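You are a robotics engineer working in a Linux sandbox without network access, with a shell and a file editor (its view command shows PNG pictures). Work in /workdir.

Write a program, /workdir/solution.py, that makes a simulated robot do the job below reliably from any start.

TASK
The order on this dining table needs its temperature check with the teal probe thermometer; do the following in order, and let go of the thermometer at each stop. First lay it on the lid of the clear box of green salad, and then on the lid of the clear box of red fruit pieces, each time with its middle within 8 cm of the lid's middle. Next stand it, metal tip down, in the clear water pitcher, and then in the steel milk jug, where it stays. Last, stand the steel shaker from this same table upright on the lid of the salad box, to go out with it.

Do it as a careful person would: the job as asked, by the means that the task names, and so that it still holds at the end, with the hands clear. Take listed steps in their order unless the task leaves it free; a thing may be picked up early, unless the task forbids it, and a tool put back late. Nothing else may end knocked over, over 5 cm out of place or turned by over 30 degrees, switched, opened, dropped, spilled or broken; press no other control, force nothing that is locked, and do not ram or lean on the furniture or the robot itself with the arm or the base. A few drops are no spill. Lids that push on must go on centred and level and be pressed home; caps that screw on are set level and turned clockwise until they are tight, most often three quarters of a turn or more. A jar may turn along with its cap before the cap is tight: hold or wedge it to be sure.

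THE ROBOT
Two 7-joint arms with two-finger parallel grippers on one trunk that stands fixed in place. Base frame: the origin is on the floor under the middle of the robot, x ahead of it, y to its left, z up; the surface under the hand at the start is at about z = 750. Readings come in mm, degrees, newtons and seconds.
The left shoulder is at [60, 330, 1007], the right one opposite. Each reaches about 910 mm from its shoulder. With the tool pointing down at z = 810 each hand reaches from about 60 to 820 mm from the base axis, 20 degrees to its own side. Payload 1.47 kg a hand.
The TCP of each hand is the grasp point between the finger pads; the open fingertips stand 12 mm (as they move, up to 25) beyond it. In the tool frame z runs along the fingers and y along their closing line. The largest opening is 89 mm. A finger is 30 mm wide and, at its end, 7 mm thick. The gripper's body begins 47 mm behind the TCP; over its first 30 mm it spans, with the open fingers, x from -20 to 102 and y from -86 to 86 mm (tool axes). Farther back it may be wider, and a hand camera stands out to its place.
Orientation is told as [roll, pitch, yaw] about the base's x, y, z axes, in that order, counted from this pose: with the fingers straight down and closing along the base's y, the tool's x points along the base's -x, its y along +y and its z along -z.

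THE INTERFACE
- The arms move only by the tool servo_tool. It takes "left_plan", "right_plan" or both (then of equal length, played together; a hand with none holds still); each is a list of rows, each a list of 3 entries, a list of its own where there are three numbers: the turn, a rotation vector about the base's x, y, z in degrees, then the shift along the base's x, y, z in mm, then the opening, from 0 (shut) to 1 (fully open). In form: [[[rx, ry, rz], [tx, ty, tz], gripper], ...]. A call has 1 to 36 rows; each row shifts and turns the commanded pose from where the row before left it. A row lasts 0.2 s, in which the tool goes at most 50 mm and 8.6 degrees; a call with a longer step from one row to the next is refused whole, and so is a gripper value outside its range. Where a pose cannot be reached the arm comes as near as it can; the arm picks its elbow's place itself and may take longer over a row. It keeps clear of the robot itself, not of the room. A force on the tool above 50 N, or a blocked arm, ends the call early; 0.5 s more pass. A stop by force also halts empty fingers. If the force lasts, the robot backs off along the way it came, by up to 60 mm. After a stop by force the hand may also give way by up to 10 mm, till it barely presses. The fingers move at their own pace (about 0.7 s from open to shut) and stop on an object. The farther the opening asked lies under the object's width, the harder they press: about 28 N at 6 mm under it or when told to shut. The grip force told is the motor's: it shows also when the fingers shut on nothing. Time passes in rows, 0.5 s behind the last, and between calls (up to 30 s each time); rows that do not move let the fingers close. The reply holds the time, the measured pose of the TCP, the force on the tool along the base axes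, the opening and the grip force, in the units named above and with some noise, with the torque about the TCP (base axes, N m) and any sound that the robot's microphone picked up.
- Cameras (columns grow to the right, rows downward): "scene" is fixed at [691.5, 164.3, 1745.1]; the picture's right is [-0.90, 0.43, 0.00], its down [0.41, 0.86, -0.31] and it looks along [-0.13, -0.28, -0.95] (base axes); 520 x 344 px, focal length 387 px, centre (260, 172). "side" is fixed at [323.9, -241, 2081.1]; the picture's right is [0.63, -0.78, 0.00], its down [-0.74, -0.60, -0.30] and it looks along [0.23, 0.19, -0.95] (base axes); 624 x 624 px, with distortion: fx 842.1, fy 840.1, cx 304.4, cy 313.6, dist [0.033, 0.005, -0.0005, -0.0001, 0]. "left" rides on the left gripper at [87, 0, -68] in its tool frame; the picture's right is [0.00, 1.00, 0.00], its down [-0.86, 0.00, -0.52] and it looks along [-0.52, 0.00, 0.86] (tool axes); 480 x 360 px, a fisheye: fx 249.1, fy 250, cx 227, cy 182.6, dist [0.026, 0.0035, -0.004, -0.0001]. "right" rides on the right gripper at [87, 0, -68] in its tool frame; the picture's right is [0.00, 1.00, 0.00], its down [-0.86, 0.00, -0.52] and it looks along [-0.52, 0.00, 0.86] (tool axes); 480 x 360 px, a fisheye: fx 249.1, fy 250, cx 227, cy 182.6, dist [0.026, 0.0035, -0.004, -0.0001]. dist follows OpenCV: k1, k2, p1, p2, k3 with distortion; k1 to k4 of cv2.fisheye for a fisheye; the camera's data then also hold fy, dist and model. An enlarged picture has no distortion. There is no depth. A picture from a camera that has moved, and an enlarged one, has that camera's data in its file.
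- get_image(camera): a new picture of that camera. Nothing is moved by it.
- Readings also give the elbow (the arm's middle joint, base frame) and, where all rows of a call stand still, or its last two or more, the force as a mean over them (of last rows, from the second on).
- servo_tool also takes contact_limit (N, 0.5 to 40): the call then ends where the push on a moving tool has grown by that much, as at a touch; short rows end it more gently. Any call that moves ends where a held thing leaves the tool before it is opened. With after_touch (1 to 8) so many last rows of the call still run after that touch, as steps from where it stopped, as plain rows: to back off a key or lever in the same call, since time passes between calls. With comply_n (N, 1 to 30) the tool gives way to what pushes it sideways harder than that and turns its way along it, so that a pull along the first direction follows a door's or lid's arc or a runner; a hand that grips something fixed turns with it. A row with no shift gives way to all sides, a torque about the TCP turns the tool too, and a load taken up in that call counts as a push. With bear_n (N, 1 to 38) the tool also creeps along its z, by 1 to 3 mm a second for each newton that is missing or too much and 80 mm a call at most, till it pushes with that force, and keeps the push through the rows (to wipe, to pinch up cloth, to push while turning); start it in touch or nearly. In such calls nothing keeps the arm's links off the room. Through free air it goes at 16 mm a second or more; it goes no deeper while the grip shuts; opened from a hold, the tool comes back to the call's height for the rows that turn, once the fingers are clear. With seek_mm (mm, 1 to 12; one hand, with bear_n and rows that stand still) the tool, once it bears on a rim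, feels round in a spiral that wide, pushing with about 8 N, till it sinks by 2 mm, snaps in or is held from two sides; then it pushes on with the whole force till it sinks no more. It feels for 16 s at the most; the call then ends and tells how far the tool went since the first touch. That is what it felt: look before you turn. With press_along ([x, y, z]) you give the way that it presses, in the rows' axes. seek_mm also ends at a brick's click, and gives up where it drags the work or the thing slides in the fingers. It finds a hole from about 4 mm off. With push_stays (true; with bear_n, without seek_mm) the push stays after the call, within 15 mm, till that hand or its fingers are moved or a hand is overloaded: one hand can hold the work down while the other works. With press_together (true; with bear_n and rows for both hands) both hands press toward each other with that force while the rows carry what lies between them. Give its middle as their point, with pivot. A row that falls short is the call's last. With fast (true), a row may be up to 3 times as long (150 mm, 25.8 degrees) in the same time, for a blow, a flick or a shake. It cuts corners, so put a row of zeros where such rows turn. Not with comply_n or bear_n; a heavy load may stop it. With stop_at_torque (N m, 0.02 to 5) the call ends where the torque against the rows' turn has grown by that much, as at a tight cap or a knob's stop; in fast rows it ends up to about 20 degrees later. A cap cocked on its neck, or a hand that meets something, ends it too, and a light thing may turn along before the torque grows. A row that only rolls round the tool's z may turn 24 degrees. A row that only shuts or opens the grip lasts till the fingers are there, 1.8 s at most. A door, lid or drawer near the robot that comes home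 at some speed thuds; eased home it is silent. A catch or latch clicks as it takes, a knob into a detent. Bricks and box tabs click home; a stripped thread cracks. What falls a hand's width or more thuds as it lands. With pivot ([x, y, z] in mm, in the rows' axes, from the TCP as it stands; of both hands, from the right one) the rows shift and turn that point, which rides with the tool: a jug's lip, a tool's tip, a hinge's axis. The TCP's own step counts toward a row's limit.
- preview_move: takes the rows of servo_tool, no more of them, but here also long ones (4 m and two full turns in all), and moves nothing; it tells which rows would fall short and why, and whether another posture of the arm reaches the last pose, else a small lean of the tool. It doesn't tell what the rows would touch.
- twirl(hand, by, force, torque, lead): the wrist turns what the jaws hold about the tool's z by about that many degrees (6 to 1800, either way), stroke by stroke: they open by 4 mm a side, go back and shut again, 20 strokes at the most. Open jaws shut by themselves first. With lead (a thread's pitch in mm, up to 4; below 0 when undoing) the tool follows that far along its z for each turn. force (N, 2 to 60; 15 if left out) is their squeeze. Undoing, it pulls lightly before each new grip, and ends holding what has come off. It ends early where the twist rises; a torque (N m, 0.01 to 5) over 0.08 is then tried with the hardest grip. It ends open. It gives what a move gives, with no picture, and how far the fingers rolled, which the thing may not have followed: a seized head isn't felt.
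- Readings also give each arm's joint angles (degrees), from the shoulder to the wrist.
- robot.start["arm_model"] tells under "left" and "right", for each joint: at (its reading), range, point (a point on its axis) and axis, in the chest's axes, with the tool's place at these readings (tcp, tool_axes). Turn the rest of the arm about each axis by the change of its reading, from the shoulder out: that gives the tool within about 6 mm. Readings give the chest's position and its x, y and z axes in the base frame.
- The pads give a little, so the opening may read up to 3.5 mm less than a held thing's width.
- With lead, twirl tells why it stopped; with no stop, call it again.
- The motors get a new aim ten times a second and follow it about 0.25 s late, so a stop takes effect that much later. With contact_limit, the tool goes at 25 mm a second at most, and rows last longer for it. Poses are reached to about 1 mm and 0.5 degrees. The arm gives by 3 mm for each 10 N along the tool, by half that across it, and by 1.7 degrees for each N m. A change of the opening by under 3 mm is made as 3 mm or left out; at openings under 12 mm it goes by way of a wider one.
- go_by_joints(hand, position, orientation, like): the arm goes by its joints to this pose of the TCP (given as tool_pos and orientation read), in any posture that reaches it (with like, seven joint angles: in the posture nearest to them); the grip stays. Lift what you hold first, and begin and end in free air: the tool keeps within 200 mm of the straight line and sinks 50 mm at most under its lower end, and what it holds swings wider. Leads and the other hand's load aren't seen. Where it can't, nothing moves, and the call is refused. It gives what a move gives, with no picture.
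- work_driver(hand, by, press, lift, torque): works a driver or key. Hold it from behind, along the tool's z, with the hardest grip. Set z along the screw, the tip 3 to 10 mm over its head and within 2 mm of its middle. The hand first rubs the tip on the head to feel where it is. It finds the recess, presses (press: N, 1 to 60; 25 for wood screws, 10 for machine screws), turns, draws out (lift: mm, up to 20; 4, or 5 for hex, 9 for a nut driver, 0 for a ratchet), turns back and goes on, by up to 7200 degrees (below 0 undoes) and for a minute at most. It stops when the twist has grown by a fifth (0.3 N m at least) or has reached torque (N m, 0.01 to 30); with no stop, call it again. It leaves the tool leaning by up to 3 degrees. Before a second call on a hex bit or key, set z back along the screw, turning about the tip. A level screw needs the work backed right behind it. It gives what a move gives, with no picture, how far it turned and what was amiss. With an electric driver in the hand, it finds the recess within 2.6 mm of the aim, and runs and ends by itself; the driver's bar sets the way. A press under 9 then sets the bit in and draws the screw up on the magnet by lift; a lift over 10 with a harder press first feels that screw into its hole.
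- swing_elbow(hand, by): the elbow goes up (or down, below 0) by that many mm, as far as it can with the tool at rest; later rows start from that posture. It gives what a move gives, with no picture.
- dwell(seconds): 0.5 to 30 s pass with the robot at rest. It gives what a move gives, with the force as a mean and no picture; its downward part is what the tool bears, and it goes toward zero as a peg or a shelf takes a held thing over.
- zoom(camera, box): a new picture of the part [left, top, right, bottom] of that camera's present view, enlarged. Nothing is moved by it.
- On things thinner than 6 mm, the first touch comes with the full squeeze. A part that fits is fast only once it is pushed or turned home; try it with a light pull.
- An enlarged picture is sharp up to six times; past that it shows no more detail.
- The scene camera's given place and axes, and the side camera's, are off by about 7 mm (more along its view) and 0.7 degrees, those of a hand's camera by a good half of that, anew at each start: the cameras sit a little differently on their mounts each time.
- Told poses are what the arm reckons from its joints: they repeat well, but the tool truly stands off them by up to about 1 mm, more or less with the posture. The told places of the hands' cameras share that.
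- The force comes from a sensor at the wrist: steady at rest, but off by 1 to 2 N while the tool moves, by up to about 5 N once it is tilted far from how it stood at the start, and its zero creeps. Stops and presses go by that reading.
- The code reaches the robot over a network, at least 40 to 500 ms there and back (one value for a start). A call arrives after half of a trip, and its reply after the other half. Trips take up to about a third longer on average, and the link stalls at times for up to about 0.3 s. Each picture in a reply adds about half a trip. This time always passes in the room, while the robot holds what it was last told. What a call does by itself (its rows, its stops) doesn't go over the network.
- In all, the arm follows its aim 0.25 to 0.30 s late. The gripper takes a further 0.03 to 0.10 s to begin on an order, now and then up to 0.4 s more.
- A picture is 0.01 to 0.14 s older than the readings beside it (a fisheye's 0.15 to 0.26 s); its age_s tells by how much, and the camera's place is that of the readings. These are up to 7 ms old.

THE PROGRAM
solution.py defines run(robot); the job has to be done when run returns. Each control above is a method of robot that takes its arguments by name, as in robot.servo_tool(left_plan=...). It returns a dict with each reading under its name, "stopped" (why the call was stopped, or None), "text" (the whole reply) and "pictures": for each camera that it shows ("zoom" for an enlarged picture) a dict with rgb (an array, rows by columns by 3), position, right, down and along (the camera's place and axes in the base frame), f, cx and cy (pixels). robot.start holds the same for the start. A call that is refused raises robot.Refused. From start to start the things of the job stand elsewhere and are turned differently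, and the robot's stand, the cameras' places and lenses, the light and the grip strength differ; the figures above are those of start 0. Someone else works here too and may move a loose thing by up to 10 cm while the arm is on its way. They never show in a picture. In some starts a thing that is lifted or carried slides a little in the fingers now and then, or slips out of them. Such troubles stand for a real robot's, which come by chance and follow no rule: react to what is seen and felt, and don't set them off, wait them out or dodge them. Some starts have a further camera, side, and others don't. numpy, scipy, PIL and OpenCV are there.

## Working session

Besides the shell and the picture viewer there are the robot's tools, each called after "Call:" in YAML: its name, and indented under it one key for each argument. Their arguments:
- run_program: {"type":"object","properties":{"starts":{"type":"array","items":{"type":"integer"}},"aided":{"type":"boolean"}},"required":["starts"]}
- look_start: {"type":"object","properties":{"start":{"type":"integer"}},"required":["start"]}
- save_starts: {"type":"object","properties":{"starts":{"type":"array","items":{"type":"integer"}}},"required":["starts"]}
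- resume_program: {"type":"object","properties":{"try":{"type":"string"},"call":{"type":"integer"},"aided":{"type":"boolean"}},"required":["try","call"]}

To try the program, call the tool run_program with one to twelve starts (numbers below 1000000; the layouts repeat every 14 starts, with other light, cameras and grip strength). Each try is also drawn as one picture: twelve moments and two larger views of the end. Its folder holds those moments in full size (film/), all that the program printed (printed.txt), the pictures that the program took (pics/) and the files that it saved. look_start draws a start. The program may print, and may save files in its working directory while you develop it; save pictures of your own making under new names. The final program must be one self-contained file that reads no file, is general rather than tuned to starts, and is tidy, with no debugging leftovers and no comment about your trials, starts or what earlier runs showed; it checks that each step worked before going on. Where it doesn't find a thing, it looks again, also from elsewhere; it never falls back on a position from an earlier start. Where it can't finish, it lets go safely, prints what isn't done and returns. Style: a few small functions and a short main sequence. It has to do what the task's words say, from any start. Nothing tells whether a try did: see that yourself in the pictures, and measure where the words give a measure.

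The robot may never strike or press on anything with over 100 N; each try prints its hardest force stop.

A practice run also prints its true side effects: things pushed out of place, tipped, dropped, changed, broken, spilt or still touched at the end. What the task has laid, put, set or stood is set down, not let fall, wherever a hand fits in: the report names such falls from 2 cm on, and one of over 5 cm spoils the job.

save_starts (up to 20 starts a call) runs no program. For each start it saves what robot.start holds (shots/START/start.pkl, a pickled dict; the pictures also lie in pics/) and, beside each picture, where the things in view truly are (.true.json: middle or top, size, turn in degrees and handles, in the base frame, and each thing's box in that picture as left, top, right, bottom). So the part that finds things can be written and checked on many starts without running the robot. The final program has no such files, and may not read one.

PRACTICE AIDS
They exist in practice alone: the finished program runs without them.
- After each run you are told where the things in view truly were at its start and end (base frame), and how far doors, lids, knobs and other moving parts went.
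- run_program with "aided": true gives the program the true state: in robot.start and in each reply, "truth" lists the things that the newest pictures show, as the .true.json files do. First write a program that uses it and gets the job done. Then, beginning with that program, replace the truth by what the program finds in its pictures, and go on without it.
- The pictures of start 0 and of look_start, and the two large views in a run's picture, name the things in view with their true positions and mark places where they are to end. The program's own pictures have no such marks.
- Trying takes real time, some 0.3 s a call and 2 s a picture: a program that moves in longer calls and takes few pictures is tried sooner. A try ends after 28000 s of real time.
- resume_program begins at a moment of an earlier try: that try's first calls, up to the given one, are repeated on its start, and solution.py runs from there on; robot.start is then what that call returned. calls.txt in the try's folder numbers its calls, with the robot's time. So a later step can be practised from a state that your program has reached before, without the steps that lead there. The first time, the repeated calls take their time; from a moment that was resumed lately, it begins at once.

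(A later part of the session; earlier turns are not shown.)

```bash
cd /workdir && ls && wc -l main.py && sed -n 1,330p main.py
```

```text
aided_main.py
c0.txt
c1.txt
cal1.py
cal2.py
cal3.py
cal4.py
chain.py
data.py
dbg.py
drop.py
e0.txt
e1.txt
end0.pkl
end1.pkl
end1.py
end2.py
end3.py
end4.py
end5.py
end6.py
endf0.pkl
endf1.pkl
ev.py
ev1.py
ev2.py
ev3.py
ev4.py
ev5.py
ev6.py
ev7.py
fing.pkl
geo.py
lay.pkl
layouts.py
m0.txt
m1.py
m1.txt
m2.py
main.py
main_v13.py
main_v15.py
mklay.py
mont.py
motion.py
mp.py
mv1.py
mv10.py
mv2.py
mv3.py
mv4.py
mv5.py
mv6.py
mv6_0.pkl
mv6_1.pkl
mv7.py
mv8.py
mv8_0.pkl
mv8_1.pkl
mv9.py
n0.txt
n1.txt
nohold.py
odd.sh
ov.py
ov2.py
peek.py
pics
runs
shots
solution.py
st5.py
start0
stops.py
t1.py
t2.py
t3.py
t4.py
tab.py
testplan.py
truecam.pkl
v
vis0.py
vis1.py
vision.py
845 main.py
"""Temperature check of a table order: lay and stand the thermometer at four stops, then set the shaker on the salad.

A pose is (x, y, z, azimuth, tilt) in mm and degrees: its z axis leans by tilt from straight down toward the azimuth,
and its y axis stays level. The z axis runs along a hand's fingers, from the thermometer's grip to its tip, and down
through all other things. Their origins are the middle of the grip, of the shaker's cap, of a lid and of a rim.
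"""
import cv2
import numpy as np
from scipy.spatial.transform import Rotation

PROBE, SHAKER, SALAD, FRUIT = "thermometer", "shaker", "salad box", "fruit box"
PITCHER, JUG, ASIDE, EDGEWISE = "water pitcher", "milk jug", "table", "thermometer on its narrow side"
SHAPES = {SALAD: [SALAD], FRUIT: [FRUIT], SHAKER: [SHAKER], PITCHER: [PITCHER], JUG: [JUG], PROBE: [PROBE, EDGEWISE]}
STEPS = [(PROBE, SALAD), (PROBE, FRUIT), (PROBE, PITCHER), (PROBE, JUG), (SHAKER, SALAD)]

TABLE, LID = 750.0, 810.0
VESSEL = {PITCHER: (52.0, 60.0, 160.0), JUG: (51.0, 49.0, 150.0)}  # radius of foot, radius of rim, height
TIP = 180.0  # from the middle of the thermometer's grip to its tip
REST = {PROBE: 10.0, EDGEWISE: 16.0, SHAKER: 109.0}  # height of the origin over what the thing rests on
SLIDE = 42.0  # how much lower than planned a thing may hang in the fingers
OPEN = {PROBE: 54.0, SHAKER: 88.9}
HELD = {PROBE: (1.5, 37.0), SHAKER: (55.0, 69.0)}
LOAD = {PROBE: np.array([(0, 0, z, 17) for z in (-40, -15, 15, 40)] + [(0, 0, z, 4) for z in range(70, 181, 22)], float),
        SHAKER: np.array([(0, 0, 0, 33), (0, 0, 45, 33), (0, 0, 80, 40)], float)}  # as balls: x, y, z, radius

SIDE = {"left": 1, "right": -1}
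REACH = 636.0  # from shoulder to wrist
STATION = (350, 450, 1120, -50, 62)  # hand poses are the left hand's; the right one mirrors them
LOOKOUTS = [[(400, 200, 1160, 0, 25), (650, 170, 1130, 0, 33), STATION],
            [(480, 320, 1150, -25, 35), (720, 260, 1110, -15, 40), (350, 150, 1170, 0, 15), STATION]]


class Trouble(Exception):
    """The job can't go on."""


# ---------------------------------------------------------------- poses

def unit(v):
    return v / (np.linalg.norm(v, axis=-1, keepdims=True) + 1e-9)


def grid(*ranges):
    return np.stack(np.meshgrid(*ranges, indexing="ij"), -1).reshape(-1, len(ranges)).astype(float)


def heading(degrees):
    return np.stack([np.cos(np.radians(degrees)), np.sin(np.radians(degrees))], -1)


def wrap(degrees, middle=0.0):
    return (degrees - middle + 180) % 360 - 180 + middle


def apart(a, b):
    return np.linalg.norm(a[..., :2] - b[..., :2], axis=-1)


def axes(pose):
    (c, s), (ct, st) = (np.moveaxis(heading(pose[..., k]), -1, 0) for k in (3, 4))
    return np.stack([np.stack(v, -1) for v in ((ct * c, ct * s, st), (s, -c, 0 * c), (st * c, st * s, -ct))], -1)


def place_points(pose, local):
    return pose[..., None, :3] + local @ np.swapaxes(axes(pose), -1, -2)


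def compose(pose, offset):
    offset = np.asarray(offset, float)
    return np.concatenate([pose[..., :3] + (axes(pose) @ offset[..., :3, None])[..., 0], pose[..., 3:] + offset[..., 3:]], -1)


def along(pose, distance):
    return compose(pose, [0, 0, distance, 0, 0])


def raised(pose, height):
    return pose + [0, 0, height, 0, 0]


def relative(pose, other):
    return np.array([*(other - pose)[:3] @ axes(pose), *(other - pose)[3:]])


def holding(thing, hold):
    """The pose of a hand that has the thing at the offset hold."""
    return compose(thing - [0, 0, 0, *hold[3:]], [*-hold[:3], 0, 0])


def flipped(pose):
    """The same pose, rolled half a turn about its z axis."""
    return pose * [1, 1, 1, 1, -1] + [0, 0, 0, 180, 0]


def line(way, step):
    """Poses along the way, at most step mm and step / 4 degrees apart."""
    poses = [way[0]]
    for a, b in zip(way, way[1:]):
        length = max(np.linalg.norm((b - a)[:3]), 4 * np.linalg.norm((b - a)[3:]))
        poses += list(np.linspace(a, b, int(length / step) + 2)[1:])
    return np.array(poses)


def stands(pose):
    return np.abs(pose[..., 4]) < 55


# ---------------------------------------------------------------- seeing

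def edge(a, b, count, face=(0, 0, 1), other=(0, 0, -1), rounding=0.0):
    """Rows of an outline: a point, its direction, the normals of the two faces that meet there, and their rounding."""
    a, b = np.array(a, float), np.array(b, float)
    return [[*(a + (b - a) * (i + 0.5) / count), *unit(b - a), *face, *other, rounding] for i in range(count)]


def polyline(corners, count):
    return [row for a, b in zip(corners, corners[1:]) for row in edge(a, b, count)]


def ring(radius, depth, end=0):
    """A circle that shows all round, or with end = -1 or 1 the upper or lower edge of a solid cylinder."""
    return [[radius * c, radius * s, depth, -s, c, 0, *((c, s, 0, 0, 0, end) if end else (0, 0, 1, 0, 0, -1)), 0]
            for c, s in heading(np.arange(0, 360, 15))]


def rod(a, b, radius, count):
    across = np.array([0, 1.0, 0])
    up = np.cross(unit(np.subtract(b, a)), across)
    return [row for i, j in grid([-1, 1], [-1, 1]) for row in edge(a, b, count, i * across, j * up, radius)]


def block(half, rounding, counts):
    half, e = np.subtract(half, rounding), np.eye(3)
    faces = [(k, i * e[k - 1], j * e[k - 2]) for k in range(3) for i, j in grid([-1, 1], [-1, 1])]
    return [row for k, a, b in faces for row in edge((a + b - e[k]) * half, (a + b + e[k]) * half, counts[k], a, b, rounding)]


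def disc(radius, depth):
    return np.array(ring(radius, depth))[::2, :3]


FINGER = np.array([(15, 52.8, -22), (15, 51.8, 0), (15, 51.8, 11.8), (15, 44.6, 11.8), (-14, 44.5, 11.6), (-14, 44.5, -25)])
FINGERS = polyline(FINGER, 6) + polyline(FINGER * [1, -1, 1], 6)
STEM = rod((0, 0, 58), (0, 0, 176), 2, 8)
NECK = rod((0, 0, 60), (0, 0, 100), 2, 6)
HANDLE = rod((62, 0, 19), (95, 0, 23), 8, 5) + rod((103.5, 0, 50), (103.5, 0, 100), 7.5, 4)
SQUARE = polyline([(53, 53, 7), (-53, 53, 7), (-53, -53, 7), (53, -53, 7), (53, 53, 7)], 8)
CONTENTS = grid([-27, 0, 27], [-27, 0, 27], [30])
OUTLINE = {SALAD: SQUARE, FRUIT: SQUARE, SHAKER: ring(30.6, -14, -1) + ring(29.5, 6, 1),
           PITCHER: ring(59, 11) + ring(58, 24) + ring(51, 101), JUG: ring(45.5, 3),
           PROBE: block((8.6, 15, 54.3), 5.5, (2, 4, 6)) + rod((0, 0, 58), (0, 0, 176), 2, 3),
           EDGEWISE: block((15, 8.6, 54.3), 5.5, (4, 2, 6)) + rod((0, 0, 58), (0, 0, 176), 2, 3)}
GRIP = np.linspace(-48, 48, 6)
# A colour with the points that show it, then a colour with the points that should not show it.
COLOURED = {SALAD: [("green", CONTENTS), ("green", disc(85, 30))], FRUIT: [("red", CONTENTS), ("green", CONTENTS)],
            SHAKER: [("dark", disc(23, -10)), ("dark", disc(42, -10))],
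            PROBE: [("teal", grid([0], [-9, 9], GRIP)), ("teal", grid([0], [-26, 26], [-40, 0, 40]))],
            EDGEWISE: [("teal", grid([-8, 8], [0], GRIP)), ("teal", grid([0], [-26, 26], [-40, 0, 40]))]}
SURE = {SALAD: 0.55, FRUIT: 0.55, SHAKER: 0.9, PITCHER: 1.7, JUG: 1.7, PROBE: 0.9}  # least evidence for a find
LIKELY = {SALAD: 0.17, FRUIT: 0.45, SHAKER: 0.9, PITCHER: 0.9, JUG: 1.2}  # and for a move, if the old place is bare


def blur(image, sigma):
    return cv2.GaussianBlur(image, (0, 0), sigma)


def ramp(value, low, high):
    return np.clip((value - low) / (high - low), 0, 1).astype(np.float32)


class View:
    """A picture with its camera, the directions of its edges and maps of the things' colours."""

    def __init__(self, picture, shift=np.zeros(3)):
        self.picture, self.frame = picture, np.array([picture[k] for k in ("right", "down", "along")], float)
        self.eye = picture["position"] + shift @ self.frame
        rgb = blur(picture["rgb"].astype(np.float32), 0.7)
        gx, gy = (cv2.Sobel(np.log(rgb + 25), -1, *order) for order in ((1, 0), (0, 1)))
        xx, yy, xy = (blur((a * b).sum(2), 0.7) for a, b in ((gx, gx), (gy, gy), (gx, gy)))
        self.edges = np.dstack([yy - xx, -2 * xy]) / (blur(xx + yy, 2) + 3 * np.median(xx + yy) + 1e-6)[..., None]
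        grey = rgb.mean(2)
        low, high = np.percentile(grey[grey < 245], [65, 95])
        r, g, b = np.moveaxis(rgb / np.median(rgb[(grey >= low) & (grey <= high)], 0), -1, 0)
        self.colours = {"teal": ramp((np.minimum(g, 1.15 * b) - r) / (g + 0.05), 0.12, 0.3),
                        "green": ramp((np.minimum(g, 3 * g - 2 * r) - b) / (g + 0.05), 0.15, 0.35),
                        "red": ramp((r - np.maximum(g, b)) / (r + 0.05), 0.15, 0.35), "dark": ramp(g, 0.7, 0.5)}

    def project(self, points):
        x, y, z = np.moveaxis(((points - self.eye) @ self.frame.T).astype(np.float32), -1, 0)
        p, r = self.picture, np.hypot(x, y) + 1e-6
        fisheye = p.get("model") == "fisheye"
        angle = np.arctan2(r, z) if fisheye else r / np.maximum(z, 1)
        terms = list(p.get("dist", []))[:4 if fisheye else 2]
        scale = angle * np.polyval(np.float32(terms[::-1] + [1]), angle * angle) / r
        return np.stack([p["cx"] + p["f"] * scale * x, p["cy"] + p.get("fy", p["f"]) * scale * y], -1).astype(np.float32)

    def edge_match(self, outline, poses):
        """How well the picture's edges follow the outline, for each of the poses."""
        points, runs, face, other, rounding = np.split(np.array(outline), [3, 6, 9, 12], 1)
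        rays = np.einsum("nji,nj->ni", axes(poses), self.eye - poses[:, :3])[:, None] - points
        shown = np.einsum("nki,ki->nk", rays, face) * np.einsum("nki,ki->nk", rays, other) < 0
        if rounding.any():
            out = unit(np.cross(runs, rays))
            points = points + rounding * out * np.sign((out * (face + other)).sum(-1, keepdims=True))
        pixels = self.project(place_points(poses, points))
        a, b = np.moveaxis(unit(self.project(place_points(poses, points + runs)) - pixels), -1, 0)
        edges = cv2.remap(self.edges, pixels, None, cv2.INTER_LINEAR)
        return ((edges[..., 0] * (a * a - b * b) + edges[..., 1] * 2 * a * b) * shown).sum(1) / np.maximum(shown.sum(1), 1)

    def colour_match(self, shape, poses):
        share, wrong = (cv2.remap(self.colours[c], self.project(place_points(poses, points)), None, cv2.INTER_LINEAR).mean(1)
                        for c, points in COLOURED[shape])
        return np.maximum(share - 0.8 * wrong, 0)

    def match(self, shape, poses):
        edges = self.edge_match(OUTLINE[shape], poses)
        return self.colour_match(shape, poses) * (edges + 0.25) if shape in COLOURED else edges

    def stem_match(self, shape, poses):
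        """How well the thermometer's stem shows as a line with no edges beside it, as far as its grip is in view."""
        left, stem, right = (self.edge_match(STEM + NECK, compose(poses, [0, y, 0, 0, 0])) for y in (-7, 0, 7))
        return (stem - (left + right) / 2) * np.minimum(self.match(shape, poses), 0.6)


def total(views, measure, what, poses):
    """A measure of the poses, summed over the views."""
    poses = np.atleast_2d(poses)
    return np.concatenate([sum(measure(v, what, poses[i:i + 2000]) for v in views) for i in range(0, len(poses), 2000)])


def climb(score, spread, rounds=14, count=200):
    """The offset with the best score, found by drawing ever closer samples."""
    random = np.random.default_rng(0)
    mean, steps = np.zeros(len(spread)), np.diag(spread)
    for _ in range(rounds):
        tries = mean + random.standard_normal((count, len(steps))) @ steps
        best = tries[np.argsort(-score(tries))[:count // 10]]
        mean, steps = best.mean(0), (best - mean) / np.sqrt(len(best))
    return mean


def camera_shift(view, score, step):
    """How far a camera sits off its told place. score rates shifts of what it sees."""
    rate = lambda shifts: score(np.pad(-shifts @ view.frame, ((0, 0), (0, 2))))
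    shifts = step * grid(range(-13, 14), range(-13, 14), range(-18, 19, 2))
    start = shifts[np.argmax(rate(shifts))]
    return start + climb(lambda d: rate(start + d), [step, step, 2 * step])


def hand_camera_shift(pictures):
    """From the open fingers, which stay dark in the brightest of several pictures. The hand stands at pose zero."""
    ahead, right = unit(np.array([-0.5175, 0, -0.8557])), np.array([0, -1.0, 0])
    view = View(dict(pictures[0], rgb=np.max([p["rgb"] for p in pictures], 0), position=np.array([86.5, 0, 68]),
                     right=right, down=np.cross(ahead, right), along=ahead))
    return camera_shift(view, lambda moves: view.edge_match(FINGERS, moves), 1.0)


def scene_camera_shift(picture, world):
    view = View(picture)
    return camera_shift(view, lambda moves: sum(view.match(name, at + moves) for name, at in world.items()), 3.5)


def guesses(name, world, span):
    """The poses in which a thing might rest: anywhere on the table, or within span of where it was."""
    step = 5 if name in (PITCHER, JUG, SHAKER) else 10
    xs, ys = range(230, 1020, step), range(-470, 471, step)
    near, tops = range(-50, 51, step), {n: at * [1, 1, 1, 0, 0] for n, at in world.items()}
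    if name == PROBE:
        on_rim, vessels = grid(near, near, [REST[name]], range(0, 180, 20), [90]), [v for v in VESSEL if v in world]
        poses = np.vstack([grid(xs, ys, [TABLE + 10, TABLE + 40, LID + 10], range(0, 180, 20), [90])] +
                          [tops[v] + on_rim for v in vessels] + [spots(PROBE, v, world[v], 3)[:36] for v in vessels])
    elif name == SHAKER:
        on_lid, boxes = grid(near, near, [REST[name]], [0], [0]), [b for b in (SALAD, FRUIT) if b in world]
        poses = np.vstack([grid(xs, ys, [TABLE + REST[name]], [0], [0])] + [tops[b] + on_lid for b in boxes])
    else:
        poses = grid(xs, ys, *(([TABLE + VESSEL[name][2]], [0]) if name in VESSEL else ([LID], [0, 30, 60])), [0])
        for other in set(world) - {name, PROBE, SHAKER}:
            poses = poses[apart(poses, world[other]) > 90]
    return poses[apart(poses, world[name]) < span] if span else poses


def grounded(pose):
    """A tilted thermometer's pose at the height where its lower end is on the table."""
    low = np.minimum(along(pose, TIP)[..., 2:3] - 5, along(pose, -50)[..., 2:3] - 10)
    return pose + (TABLE - low) * [0, 0, 1, 0, 0]


def refine(views, shape, pose, spread, settle=np.asarray):
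    return settle(compose(pose, climb(lambda d: total(views, View.match, shape, settle(compose(pose, d))), spread)))


def fit_lying(views, shape, guess):
    """A thermometer near the guess: flat on the table, a lid or a rim, or leaning with one end on the table."""
    flat = refine(views, shape, raised(guess, REST[shape] - REST[PROBE]), [0, 5, 6, 10, 0])
    ends = [refine(views, shape, flat + [0, 0, 0, turn, 0], [0, 3, 3, 3, 0]) for turn in (0, 180)]
    flat = ends[np.argmax(total(views, View.stem_match, shape, ends))]
    leaning = refine(views, shape, flat, [8, 2, 4, 2, 10])
    level, tilted = total(views, View.match, shape, [flat, leaning])
    if abs(leaning[4] - 90) > 9 and abs(leaning - grounded(leaning))[2] < 12 and tilted > 1.3 * level:
        return leaning
    support = guess[2] - REST[PROBE] if guess[2] > LID else TABLE
    return refine(views, shape, raised(flat, support + REST[shape] - flat[2]), [0, 2, 2, 1, 0])


def fit(views, shape, guess):
    """The pose near the guess that suits the views best."""
    if shape in VESSEL:
        turned = refine(views, shape, guess, [3, 3, 0, 0, 0]) + grid([0], [0], [0], range(0, 360, 2), [0])
        return turned[np.argmax(total(views, View.edge_match, HANDLE, turned))]
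    if shape not in SHAPES[PROBE]:
        return refine(views, shape, guess, [6, 6, 0, 0 if shape == SHAKER else 15, 0])
    if stands(guess):
        return refine(views, shape, refine(views, shape, guess, [4, 6, 0, 8, 2], grounded), [2, 2, 0, 2, 1], grounded)
    return fit_lying(views, shape, guess)


def find(views, name, world, span=None, least=SURE):
    """The pose of a thing, or None if the views don't show it well enough."""
    poses, best, evidence = guesses(name, world, span), None, least[name]
    if name in COLOURED:
        colour = total(views, View.colour_match, name, poses)
        poses = poses[np.argsort(colour)[-2000:]]
    scores = np.max([total(views, View.match, shape, poses) for shape in SHAPES[name]], 0)
    for _ in range(4):
        guess = poses[np.argmax(scores)]
        scores[np.linalg.norm((poses - guess) * [1, 1, 1, 0, 1], axis=1) < 25] = -1
        for shape in SHAPES[name]:
            pose = fit(views, shape, guess)
            score = total(views, View.match, shape, pose)[0]
            if score > evidence:
```

```bash
cd /workdir && sed -n 330,860p main.py
```

```text
            if score > evidence:
                best, evidence = pose, score
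    return best


# ---------------------------------------------------------------- planning

def fingertip(width):
    """How far the fingers reach past the grasp point at this opening."""
    return 25 - 13 * ((width - 15) / 74) ** 2


def hand_balls(width):
    t, y = fingertip(width), width / 2
    pair = [(x, y + 5, t - 6, 7) for x in (-9, 9)] + [(x, y + 7, t - z, 8) for x in (-8, 8) for z in (18, 32)]
    pair += [(0, y + 10, t - 46, 16), (0, 41 + 0.37 * width, t - 74, 13), (0, 27, -72, 28), (0, 22, -110, 35), (0, 15, -148, 40)]
    single = [(0, 0, -190, 45), (0, 0, -235, 48), (-45, 0, -103, 25), (95, 0, -84, 20), (62, 0, -108, 12)]
    return np.array(pair + [(x, -y, z, r) for x, y, z, r in pair] + single, float)


def posts(world, skip):
    """The things as upright cones: x, y, radius at the foot, radius at the top, height of the top."""
    cones = []
    for name, at in world.items():
        if name in skip:
            continue
        if name in VESSEL:
            cones.append((*at[:2], 58 if name == JUG else VESSEL[name][0], VESSEL[name][1], at[2]))
            cones += [(*(at[:2] + d * heading(at[3])), 14, 14, at[2] - 8) for d in (75, 102)]
        elif name in LOAD:
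            cones += [(*p[:2], r, r, p[2] + min(r, 22)) for p, r in zip(place_points(at, LOAD[name][:, :3]), LOAD[name][:, 3])]
        else:
            cones += [(*at[:2], 55, 55, LID)] + [(*(at[:2] + 56 * heading(at[3] + a)), 18, 18, LID) for a in (45, 135, 225, 315)]
    return np.array(cones)


def gap(points, radii, cones):
    """The least room between a set of balls and the cones."""
    x, y, foot, rim, top = cones.T
    p = points[..., None, :]
    out = np.hypot(p[..., 0] - x, p[..., 1] - y) - foot - (rim - foot) * np.clip((p[..., 2] - TABLE) / (top - TABLE), 0, 1)
    up = p[..., 2] - top
    distance = np.hypot(np.maximum(out, 0), np.maximum(up, 0)) + np.minimum(np.maximum(out, up), 0)
    return (distance.min(-1) - radii).min(-1)


def hand_gap(hand, pose, width, cones):
    balls = hand_balls(width)
    return np.minimum(gap(place_points(pose, balls[:, :3]), balls[:, 3], cones), gap(wrist(hand, pose)[..., None, :], 58, cones))


def load_gap(name, pose, cones):
    return gap(place_points(pose, LOAD[name][:, :3]), LOAD[name][:, 3], cones)


def shoulder(hand):
    return np.array([60.0, 330.0 * SIDE[hand], 1007.0])


def bearing(hand, pose):
    out = pose[..., :2] - shoulder(hand)[:2]
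    return np.degrees(np.arctan2(out[..., 1], out[..., 0]))


def unwound(hand, pose):
    """The pose with the azimuth that twists the wrist least."""
    return np.array([*pose[:3], wrap(pose[3], bearing(hand, pose)), pose[4]])


def mirrored(hand, pose):
    return np.array(pose, float) * [1, SIDE[hand], 1, SIDE[hand], 1]


def wrist(hand, pose):
    z, flange = axes(pose)[..., 2], along(pose, -247)[..., :3]
    out = flange - shoulder(hand)
    return flange - 76 * unit(out - z * (out * z).sum(-1, keepdims=True))


def stretch(hand, pose):
    return np.linalg.norm(wrist(hand, pose) - shoulder(hand), axis=-1)


def overhead(hand, pose, z):
    """The pose raised to z if it is lower, and drawn in as far as the arm's length asks."""
    options = raised(pose, max(z - pose[2], 0)) - np.outer(np.arange(0, 400, 10), [*heading(bearing(hand, pose)), 0, 0, 0])
    return options[np.argmax(stretch(hand, options) <= max(REACH - 20, stretch(hand, pose) + 0.1))]


def merit(hand, pose, room):
    """How good a pose is for the arm, given the room around the hand; -inf where it won't do."""
    reach, twist, tilt = stretch(hand, pose), np.abs(wrap(pose[..., 3] - bearing(hand, pose))), pose[..., 4]
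    score = (np.minimum(room, 40) + 2 * np.minimum(room, 15) - 0.6 * np.maximum(reach - 580, 0)
             - 0.2 * np.maximum(300 - reach, 0) - 0.0015 * twist ** 2 - 0.01 * (tilt - 15) ** 2)
    return np.where((room > 2) & (reach > 190) & (reach < REACH) & (twist < 160) & (tilt > -31) & (tilt < 61), score, -np.inf)


def grasps(name, at):
    """Ways to take a thing: its pose, rolled to suit the hand, the hand's pose, and a bonus."""
    if name == SHAKER:
        for yaw, tilt in grid(range(0, 360, 15), range(0, 61, 10)):
            yield np.array([*at[:3], yaw, 0]), along(np.array([*at[:3], yaw, tilt]), -2), 0
        return
    for thing in (at, flipped(at)):
        if stands(at):
            for turn in range(-30, 31, 10):
                yield thing, along(compose(thing, [0, 0, -38, 0, turn]), -12), -0.2 * abs(turn)
            continue
        for tilt, offset in grid(range(-10, 51, 5), [-38, -25, -10, 10, 25, 40, 48, 80, 105, 130, 160]):
            (c, s), spot, by_stem = heading(tilt), along(thing, offset), offset > 55
            rise = fingertip(32) * c + 15 * abs(s) - 7
            back = 0.5 * (rise - 3) * s / c * heading(thing[3])
            yield thing, np.array([*(spot[:2] - back), spot[2] + rise, thing[3], tilt]), -0.1 * abs(offset - 5) - 200 * by_stem


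def spots(name, target, at, margin=18):
    """The poses in which a thing can be left at the target. In a vessel the tip keeps a margin from the wall."""
    poses = at * [1, 1, 1, 0, 0] + grid([0], [0], [REST[name]], range(0, 360, 10), [0])
    if name == SHAKER:
        return poses
    if target in VESSEL:
        foot, rim, height = VESSEL[target]
        span, rise = foot - margin + rim - 9, height - 6
        poses[:, :2] += (foot - margin) * heading(poses[:, 3])
        poses[:, 2], poses[:, 4] = TABLE + 5, np.degrees(np.arctan2(span, rise) - np.arcsin(10 / np.hypot(span, rise)))
    poses = along(poses, -TIP) if target in VESSEL else along(poses + [0, 0, 0, 0, 90], -20)
    return np.vstack([poses, flipped(poses)])


def clear_shift(name, pose):
    """The straight way from where a thing rests to free air."""
    z = axes(pose)[..., 2]
    out = np.concatenate([-90 * z[..., :2], np.broadcast_to([182.0, 0, 0], z.shape)], -1)
    return np.where((name == PROBE) & stands(pose)[..., None], out, [0, 0, 45.0, 0, 0])


def approach(hand, grip):
    ready = along(grip, -90)
    return [overhead(hand, ready, 1000), ready, grip]


def free_places(world, name):
    """Some open places on the table, between the other things."""
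    others = np.array([at for n, at in world.items() if n != name])
    places = np.random.default_rng(0).dirichlet(np.full(len(others), 0.5), 60) @ others * [1, 1, 0, 0, 0] + [0, 0, TABLE, 0, 0]
    return places[np.argsort(-gap(places[:, None, :3], 0, posts(world, [name])))[:12]]


def placings(world, hand, name, target, hold):
    """The spots at the target, with their scores for a hand that has the thing at the offset hold."""
    if target == ASIDE:
        goals = np.vstack([spots(name, target, place)[::3] for place in free_places(world, name)])
    else:
        goals = spots(name, target, world[target])
    ends, cones = holding(goals, hold), posts(world, [name] if target in VESSEL else [name, target])
    room = np.min([hand_gap(hand, p, OPEN[name], cones) for p in (ends, along(ends, -60))], 0)
    score = merit(hand, ends, np.minimum(room, load_gap(name, goals, posts(world, [name, target])) + 10))
    score[stretch(hand, ends + clear_shift(name, goals)) > REACH] = -np.inf
    ahead = np.where(goals[:, 4:] < 0, flipped(goals), goals)
    if target in VESSEL:  # lean it so that the grip stands over the middle of the table
        inward = np.mean(list(world.values()), 0)[:2] - world[target][:2]
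        score += 15 * (goals[:, 4] > 0) - 0.04 * heading(ahead[:, 3]) @ inward
    elif name == PROBE and target != SALAD:  # lay it so that it can next be taken by its end and stood up
        near, again = "left" if world[PITCHER][1] > 0 else "right", compose(ahead, [21, 0, -47, 0, -45])
        score += 0.7 * np.maximum(merit(near, again, hand_gap(near, again, OPEN[name], cones)), -50)
    return goals, score


def plans(world, name, target):
    """The grasps from which the thing can be put at the target, best first: hand, hand's pose, hold."""
    at, found = world[name], []
    cones = posts(world, [name] + [n for n, top in world.items() if not stands(at) and apart(top, at) < 70 and at[2] > top[2]])
    for hand in SIDE:
        for thing, grip, bonus in grasps(name, at):
            hold, grip = relative(grip, thing), unwound(hand, grip)
            way = line(approach(hand, grip) + [grip + clear_shift(name, thing)], 30)
            score = bonus + merit(hand, grip, hand_gap(hand, way, OPEN[name], cones).min())
            if np.isfinite(score) and stretch(hand, way).max() < REACH:
                found.append((score + placings(world, hand, name, target, hold)[1].max(), hand, grip, hold))
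    return [plan[1:] for plan in sorted(found, key=lambda plan: -plan[0]) if np.isfinite(plan[0])]


def carry_way(world, hand, name, hold, start, hover):
    """The lowest way from start to hover that keeps hand and load clear, else the least tight one, or None."""
    cones = np.vstack([posts(world, [name]), [600, 0, 2000, 2000, TABLE + 1]])
    best, least_lack = None, 12
    for up, down in sorted(np.ndindex(9, 9), key=sum):
        way = [start, overhead(hand, start, start[2] + 25 * up), overhead(hand, hover, hover[2] + 25 * down), hover]
        path = line(way, 12)
        room = np.minimum(hand_gap(hand, path, 60, cones), load_gap(name, compose(path, hold), cones))
        need = np.min([room[k] - 3 + 0.2 * apart(path, path[k]) for k in (0, -1)], 0)
        lack = max(np.max(np.minimum(need, 25) - room), 0)
        if lack < least_lack and stretch(hand, path).max() < REACH + 2:
            best, least_lack = way[1:], lack
    return best


def is_placed(world, name, target):
    at, place = world[name], world[target]
    if target in VESSEL:
        return stands(at) and apart(along(at, TIP), place) < 65 and along(at, TIP)[2] < TABLE + 25
    level = abs(at[2] - LID - REST[name]) < 10 and abs(at[4] - (90 if name == PROBE else 0)) < 10
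    return level and (apart(along(at, 62.5), place) < 65 if name == PROBE else apart(at, place) < 25)


# ---------------------------------------------------------------- moving

class Rig:
    """The robot's arms and cameras, in terms of poses and views."""

    def __init__(self, robot):
        self.robot, self.state = robot, robot.start
        self.opening = {hand: 1.0 for hand in SIDE}
        self.shifts = {}

    def picture(self, camera):
        return self.robot.get_image(camera=camera)["pictures"][camera]

    def view(self, camera):
        return View(self.picture(camera), self.shifts[camera])

    def look(self):
        return [self.view(camera) for camera in self.shifts]

    def rotation(self, hand):
        return Rotation.from_euler("xyz", self.state[hand + "_orientation"], degrees=True).as_matrix() * [-1, 1, -1]

    def pose(self, hand):
        r = self.rotation(hand)
        yaw = np.degrees(np.arctan2(r[0, 1], -r[1, 1]))
        tilt = np.degrees(np.arctan2(r[:2, 2] @ heading(yaw), -r[2, 2]))
        return unwound(hand, np.array([*self.state[hand + "_tool_pos"], yaw, tilt]))

    def is_at(self, hand, pose, slack=4):
        return np.abs(unwound(hand, pose) - self.pose(hand)).max() < slack

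    def holds(self, hand, name):
        return HELD[name][0] < self.state[hand + "_width"] < HELD[name][1] and "left the tool" not in str(self.state["stopped"])

    def rows(self, hand, way, step):
        path = line([self.pose(hand)] + [unwound(hand, pose) for pose in way], step)
        frames = np.array([self.rotation(hand), *axes(path[1:])])
        turns = Rotation.from_matrix(frames[1:] @ np.swapaxes(frames[:-1], 1, 2)).as_rotvec(degrees=True)
        return [[turn.tolist(), shift.tolist(), self.opening[hand]] for turn, shift in zip(turns, np.diff(path[:, :3], axis=0))]

    def reaches(self, hand, *way):
        rows = next(r for r in (self.rows(hand, way, step) for step in (30, 45, 70, 110, 200)) if len(r) <= 36)
        return "fall short" not in self.robot.preview_move(**{hand + "_plan": rows})["text"]

    def move(self, hand, *way, step=25, touch=None):
        """Go along the way, with touch only till the push grows by that many newtons. Tells whether the hand arrived."""
        rows = self.rows(hand, way, min(step, 10) if touch else step)
        for i in range(0, len(rows), 36):
            self.state = self.robot.servo_tool(**{hand + "_plan": rows[i:i + 36]}, **({"contact_limit": touch} if touch else {}))
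            if self.state["stopped"]:
                return False
        return self.is_at(hand, way[-1])

    def attempt(self, control, **arguments):
        try:
            self.state = control(**arguments)
        except self.robot.Refused:
            return False
        return True

    def fly(self, hand, pose):
        """Bring an empty hand to the pose, high over everything and in the arm's plain posture."""
        now, high = self.pose(hand), unwound(hand, overhead(hand, pose, 1100))
        if self.is_at(hand, pose):
            return True
        if now[2] < 1070:
            self.move(hand, overhead(hand, now, 1000), overhead(hand, now, 1100))
        side = float(bearing(hand, high))
        angles = Rotation.from_matrix(axes(high) * [-1, 1, -1]).as_euler("xyz", degrees=True)
        self.attempt(self.robot.go_by_joints, hand=hand, position=high[:3].tolist(), orientation=angles.tolist(),
                     like=[-SIDE[hand] * side, 0, 0, 100, 0, 60, side - float(high[3])])
        return self.is_at(hand, pose) or self.reaches(hand, high, pose) and self.move(hand, high, pose)

    def park(self, hand):
        self.fly(hand, mirrored(hand, STATION))

    def raise_elbow(self, hand):
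        return self.attempt(self.robot.swing_elbow, hand=hand, by=250)

    def jaws(self, hand, width):
        self.opening[hand] = min(width / 88.9, 1.0)
        self.state = self.robot.servo_tool(**{hand + "_plan": [[[0, 0, 0], [0, 0, 0], self.opening[hand]]]})

    def back_off(self, hand):
        self.move(hand, along(self.pose(hand), -90), touch=8)

    def let_go(self, hand, name):
        self.jaws(hand, OPEN[name])
        self.back_off(hand)

    def set_down(self, hand, name):
        """Lower the thing straight down till it touches, and leave it there."""
        self.move(hand, raised(self.pose(hand), -400), touch=4)
        self.let_go(hand, name)


# ---------------------------------------------------------------- the job

def survey(rig, world, wanted):
    """Look over the table and note where the things are; look again from elsewhere if a wanted one doesn't show."""
    for lookouts in LOOKOUTS:
        pictures = {hand: [] for hand in SIDE}
        for pose in lookouts:
            for hand in SIDE:
                rig.fly(hand, mirrored(hand, pose))
            for hand in SIDE:
                pictures[hand].append(rig.picture(hand))
        rig.shifts = rig.shifts or {hand: hand_camera_shift(pictures[hand]) for hand in SIDE}
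        views = [View(picture, rig.shifts[hand]) for hand in SIDE for picture in pictures[hand]]
        for name in SHAPES:
            at = find(views, name, world)
            if at is not None:
                world[name], wanted = at, wanted - {name}
        if not wanted:
            rig.shifts["scene"] = scene_camera_shift(rig.picture("scene"), world)
            return
    raise Trouble("I can't find the " + " and the ".join(sorted(wanted)))


def note_moves(views, world, skip):
    """Note the things that show clearly in another place than before. Tells whether there were any."""
    moved, slack = False, grid(range(-4, 5, 2), range(-4, 5, 2), [0], [-4, 0, 4], [0])
    for name in [n for n in LIKELY if n != skip]:
        at = find(views, name, world, 130, LIKELY)
        if at is not None and apart(at, world[name]) > 12:
            new, old = (total(views, View.edge_match, OUTLINE[name], pose + slack).max() for pose in (at, world[name]))
            if new > 1.6 * old:
                world[name], moved = at, True
    return moved


def seek(rig, world, name):
    """Find a thing anew: from where the hands are, or else by a survey."""
    views = rig.look()
    note_moves(views, world, name)
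    at = find(views, name, world)
    if at is None:
        survey(rig, world, {name})
    else:
        world[name] = at


def go_to_grasp(rig, world, name, target, spent):
    """Bring a hand over the thing for the best grasp that is within reach and unlike the spent ones."""
    for hand, grip, hold in plans(world, name, target):
        if len(spent) > 30 or any(hand == h and np.abs(grip - g).max() < 9 for h, g in spent):
            continue
        rig.park("left" if hand == "right" else "right")
        above, ready, _ = approach(hand, grip)
        lifted = grip + clear_shift(name, world[name])
        if (rig.is_at(hand, ready, 25) or rig.fly(hand, above)) and rig.reaches(hand, ready, grip, lifted):
            return hand, grip, hold
        spent.append((hand, grip))
    return None


def is_still_at(view, name, at):
    """Whether the hand's own camera shows the thing where it is about to be gripped."""
    for shape in SHAPES[name]:
        offset = climb(lambda d: view.edge_match(OUTLINE[shape], compose(at, d)), [2, 2, 2, 0, 0])
        now = compose(at, offset)[None]
        if np.linalg.norm(offset) < 8 and view.edge_match(OUTLINE[shape], now) > 0.6 and view.colour_match(shape, now) > 0.15:
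            return True
    return False


def pick_up(rig, world, name, hand, grip, hold):
    """Take the thing, looking on the way whether it is still there. Tells whether the hand has it."""
    rig.jaws(hand, OPEN[name])
    if not rig.move(hand, along(grip, -90), touch=6):
        rig.back_off(hand)
        return False
    views = rig.look()
    planned, seen = compose(grip, hold), find(views, name, world, 150)
    if note_moves(views, world, name) or seen is None or np.linalg.norm((seen - planned)[:3]) > 12:
        return False
    world[name], seen = seen, flipped(seen) if planned[4] < 0 else seen.copy()
    seen[3] = planned[3] if name == SHAKER else wrap(seen[3], planned[3])
    if np.abs(seen - planned)[3:].max() > 10:
        return False
    grip = holding(seen, hold)
    if rig.move(hand, along(grip, -60), grip, touch=5) and is_still_at(rig.view(hand), name, seen):
        rig.jaws(hand, 0)
        if rig.holds(hand, name):
            rig.move(hand, grip + clear_shift(name, seen), step=15)
        if rig.holds(hand, name):
            return True
    rig.let_go(hand, name)
    return False


def carry(rig, world, hand, name, hold, goals):
    """Carry the thing to just over the first of the goals that the arm can reach, and return that goal."""
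    for goal in goals:
        end = unwound(hand, holding(goal, hold))
        way = carry_way(world, hand, name, hold, rig.pose(hand), end + clear_shift(name, goal))
        if way and (rig.reaches(hand, *way, end) or rig.raise_elbow(hand) and rig.reaches(hand, *way, end)):
            return goal if rig.holds(hand, name) and rig.move(hand, *way) else None
    return None


def lower(rig, hand, name, hold, goal):
    """Lower the thing till it touches. Tells whether that was at the goal; if not, it is lifted again."""
    end = holding(goal, hold)
    hover = end + clear_shift(name, goal)
    rig.move(hand, hover, end + 9 * unit(hover - end), touch=4)
    if rig.holds(hand, name) and rig.pose(hand)[2] < end[2] + SLIDE:
        rig.move(hand, end, raised(end, -12), step=1.5, touch=3)
        if rig.state["stopped"] and rig.holds(hand, name):
            return True
    rig.move(hand, hover, touch=15)
    return False


def seen_hold(rig, views, hand, hold):
    """How the thermometer sits in the hand: as it was taken, unless it has clearly slid."""
    pose, shape = rig.pose(hand), PROBE if rig.state[hand + "_width"] > 26 else EDGEWISE

    def score(holds):
        poses = compose(pose, holds)
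        return total(views, View.match, shape, poses) + total(views, View.edge_match, STEM, poses) / 2

    holds = hold + grid(range(-32, 33, 4), [0], range(-16, 37, 4), [0], range(-28, 29, 4))
    same, slid = (start + climb(lambda d: score(start + d) - 0.006 * (d * d).sum(1), [2, 1, 2, 1, 2])
                  for start in (hold, holds[np.argmax(score(holds))]))
    return slid if score(slid) > 1.15 * score(same) else hold


def put_down(rig, world, name, target, hand, grip, hold):
    """Set the held thing down at the target, or failing that where it was. Tells whether it was left at the target."""
    origin, missed = compose(grip, hold), []
    for back in [False] * 6 + [True] * 2:
        goals, scores = placings(world, hand, name, target, hold)
        goals = [goals[k] for k in np.argsort(-scores) if np.isfinite(scores[k])]
        goals = [g for g in goals if all(abs(wrap(g[3] - m[3])) > 25 for m in missed)][:12:2]
        goal = carry(rig, world, hand, name, hold, [origin] if back else goals)
        if goal is not None and not back and target != ASIDE:
            views, taken = rig.look(), hold
            hold = seen_hold(rig, views, hand, hold) if target in VESSEL else hold
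            if note_moves(views, world, name) or np.abs(hold - taken).max() > 3:
                continue
        if goal is not None:
            if lower(rig, hand, name, hold, goal):
                world[name] = flipped(goal) if goal[4] < 0 else goal
                rig.let_go(hand, name)
                return not back
            missed.append(goal)
        rig.state = rig.robot.dwell(seconds=1.5)
        if not rig.holds(hand, name):
            rig.let_go(hand, name)
            return False
    rig.set_down(hand, name)
    return False


def transfer(rig, world, name, target):
    """Put a thing at the target. If no grasp leads there, it is first left where it can be taken in a better way."""
    spent, dead_ends = [], 0
    for attempt in range(1, 16):
        for stop in [target] + [PITCHER] * (target == JUG) + [ASIDE]:
            plan = go_to_grasp(rig, world, name, stop, spent)
            if plan:
                break
        if plan:
            put = pick_up(rig, world, name, *plan) and put_down(rig, world, name, stop, *plan)
            seek(rig, world, name)
            if put and is_placed(world, name, target):
                return
            spent.append(plan[:2])
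        else:
            spent, dead_ends = [], dead_ends + 1
        if dead_ends > 2:
            raise Trouble(f"I can't get hold of the {name} where it is")
        if not plan or attempt % 4 == 0:
            survey(rig, world, {name})
    raise Trouble(f"the {name} doesn't stay at the {target}")


def confirm(rig, world, name, target):
    """See with the hands clear that a thing is still at its target, and put it back if it isn't."""
    for hand in SIDE:
        rig.park(hand)
    seek(rig, world, name)
    if not is_placed(world, name, target):
        transfer(rig, world, name, target)


def clear_hands(rig):
    """Set down whatever is still held and bring both hands away from the table."""
    for hand in SIDE:
        for name in HELD:
            if rig.opening[hand] == 0 and rig.holds(hand, name):
                rig.set_down(hand, name)
        rig.park(hand)


def run(robot):
    rig, world = Rig(robot), {}
    left = STEPS
    try:
        survey(rig, world, set(SHAPES))
        for done, (name, target) in enumerate(STEPS):
            left = STEPS[done:]
            transfer(rig, world, name, target)
        for name, target in STEPS[-2:]:
            left = [(name, target)]
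            confirm(rig, world, name, target)
    except (Trouble, robot.Refused) as trouble:
        print(f"Stopped: {trouble}. Not done: " + ", ".join(f"{name} to the {target}" for name, target in left))
    finally:
        clear_hands(rig)
```

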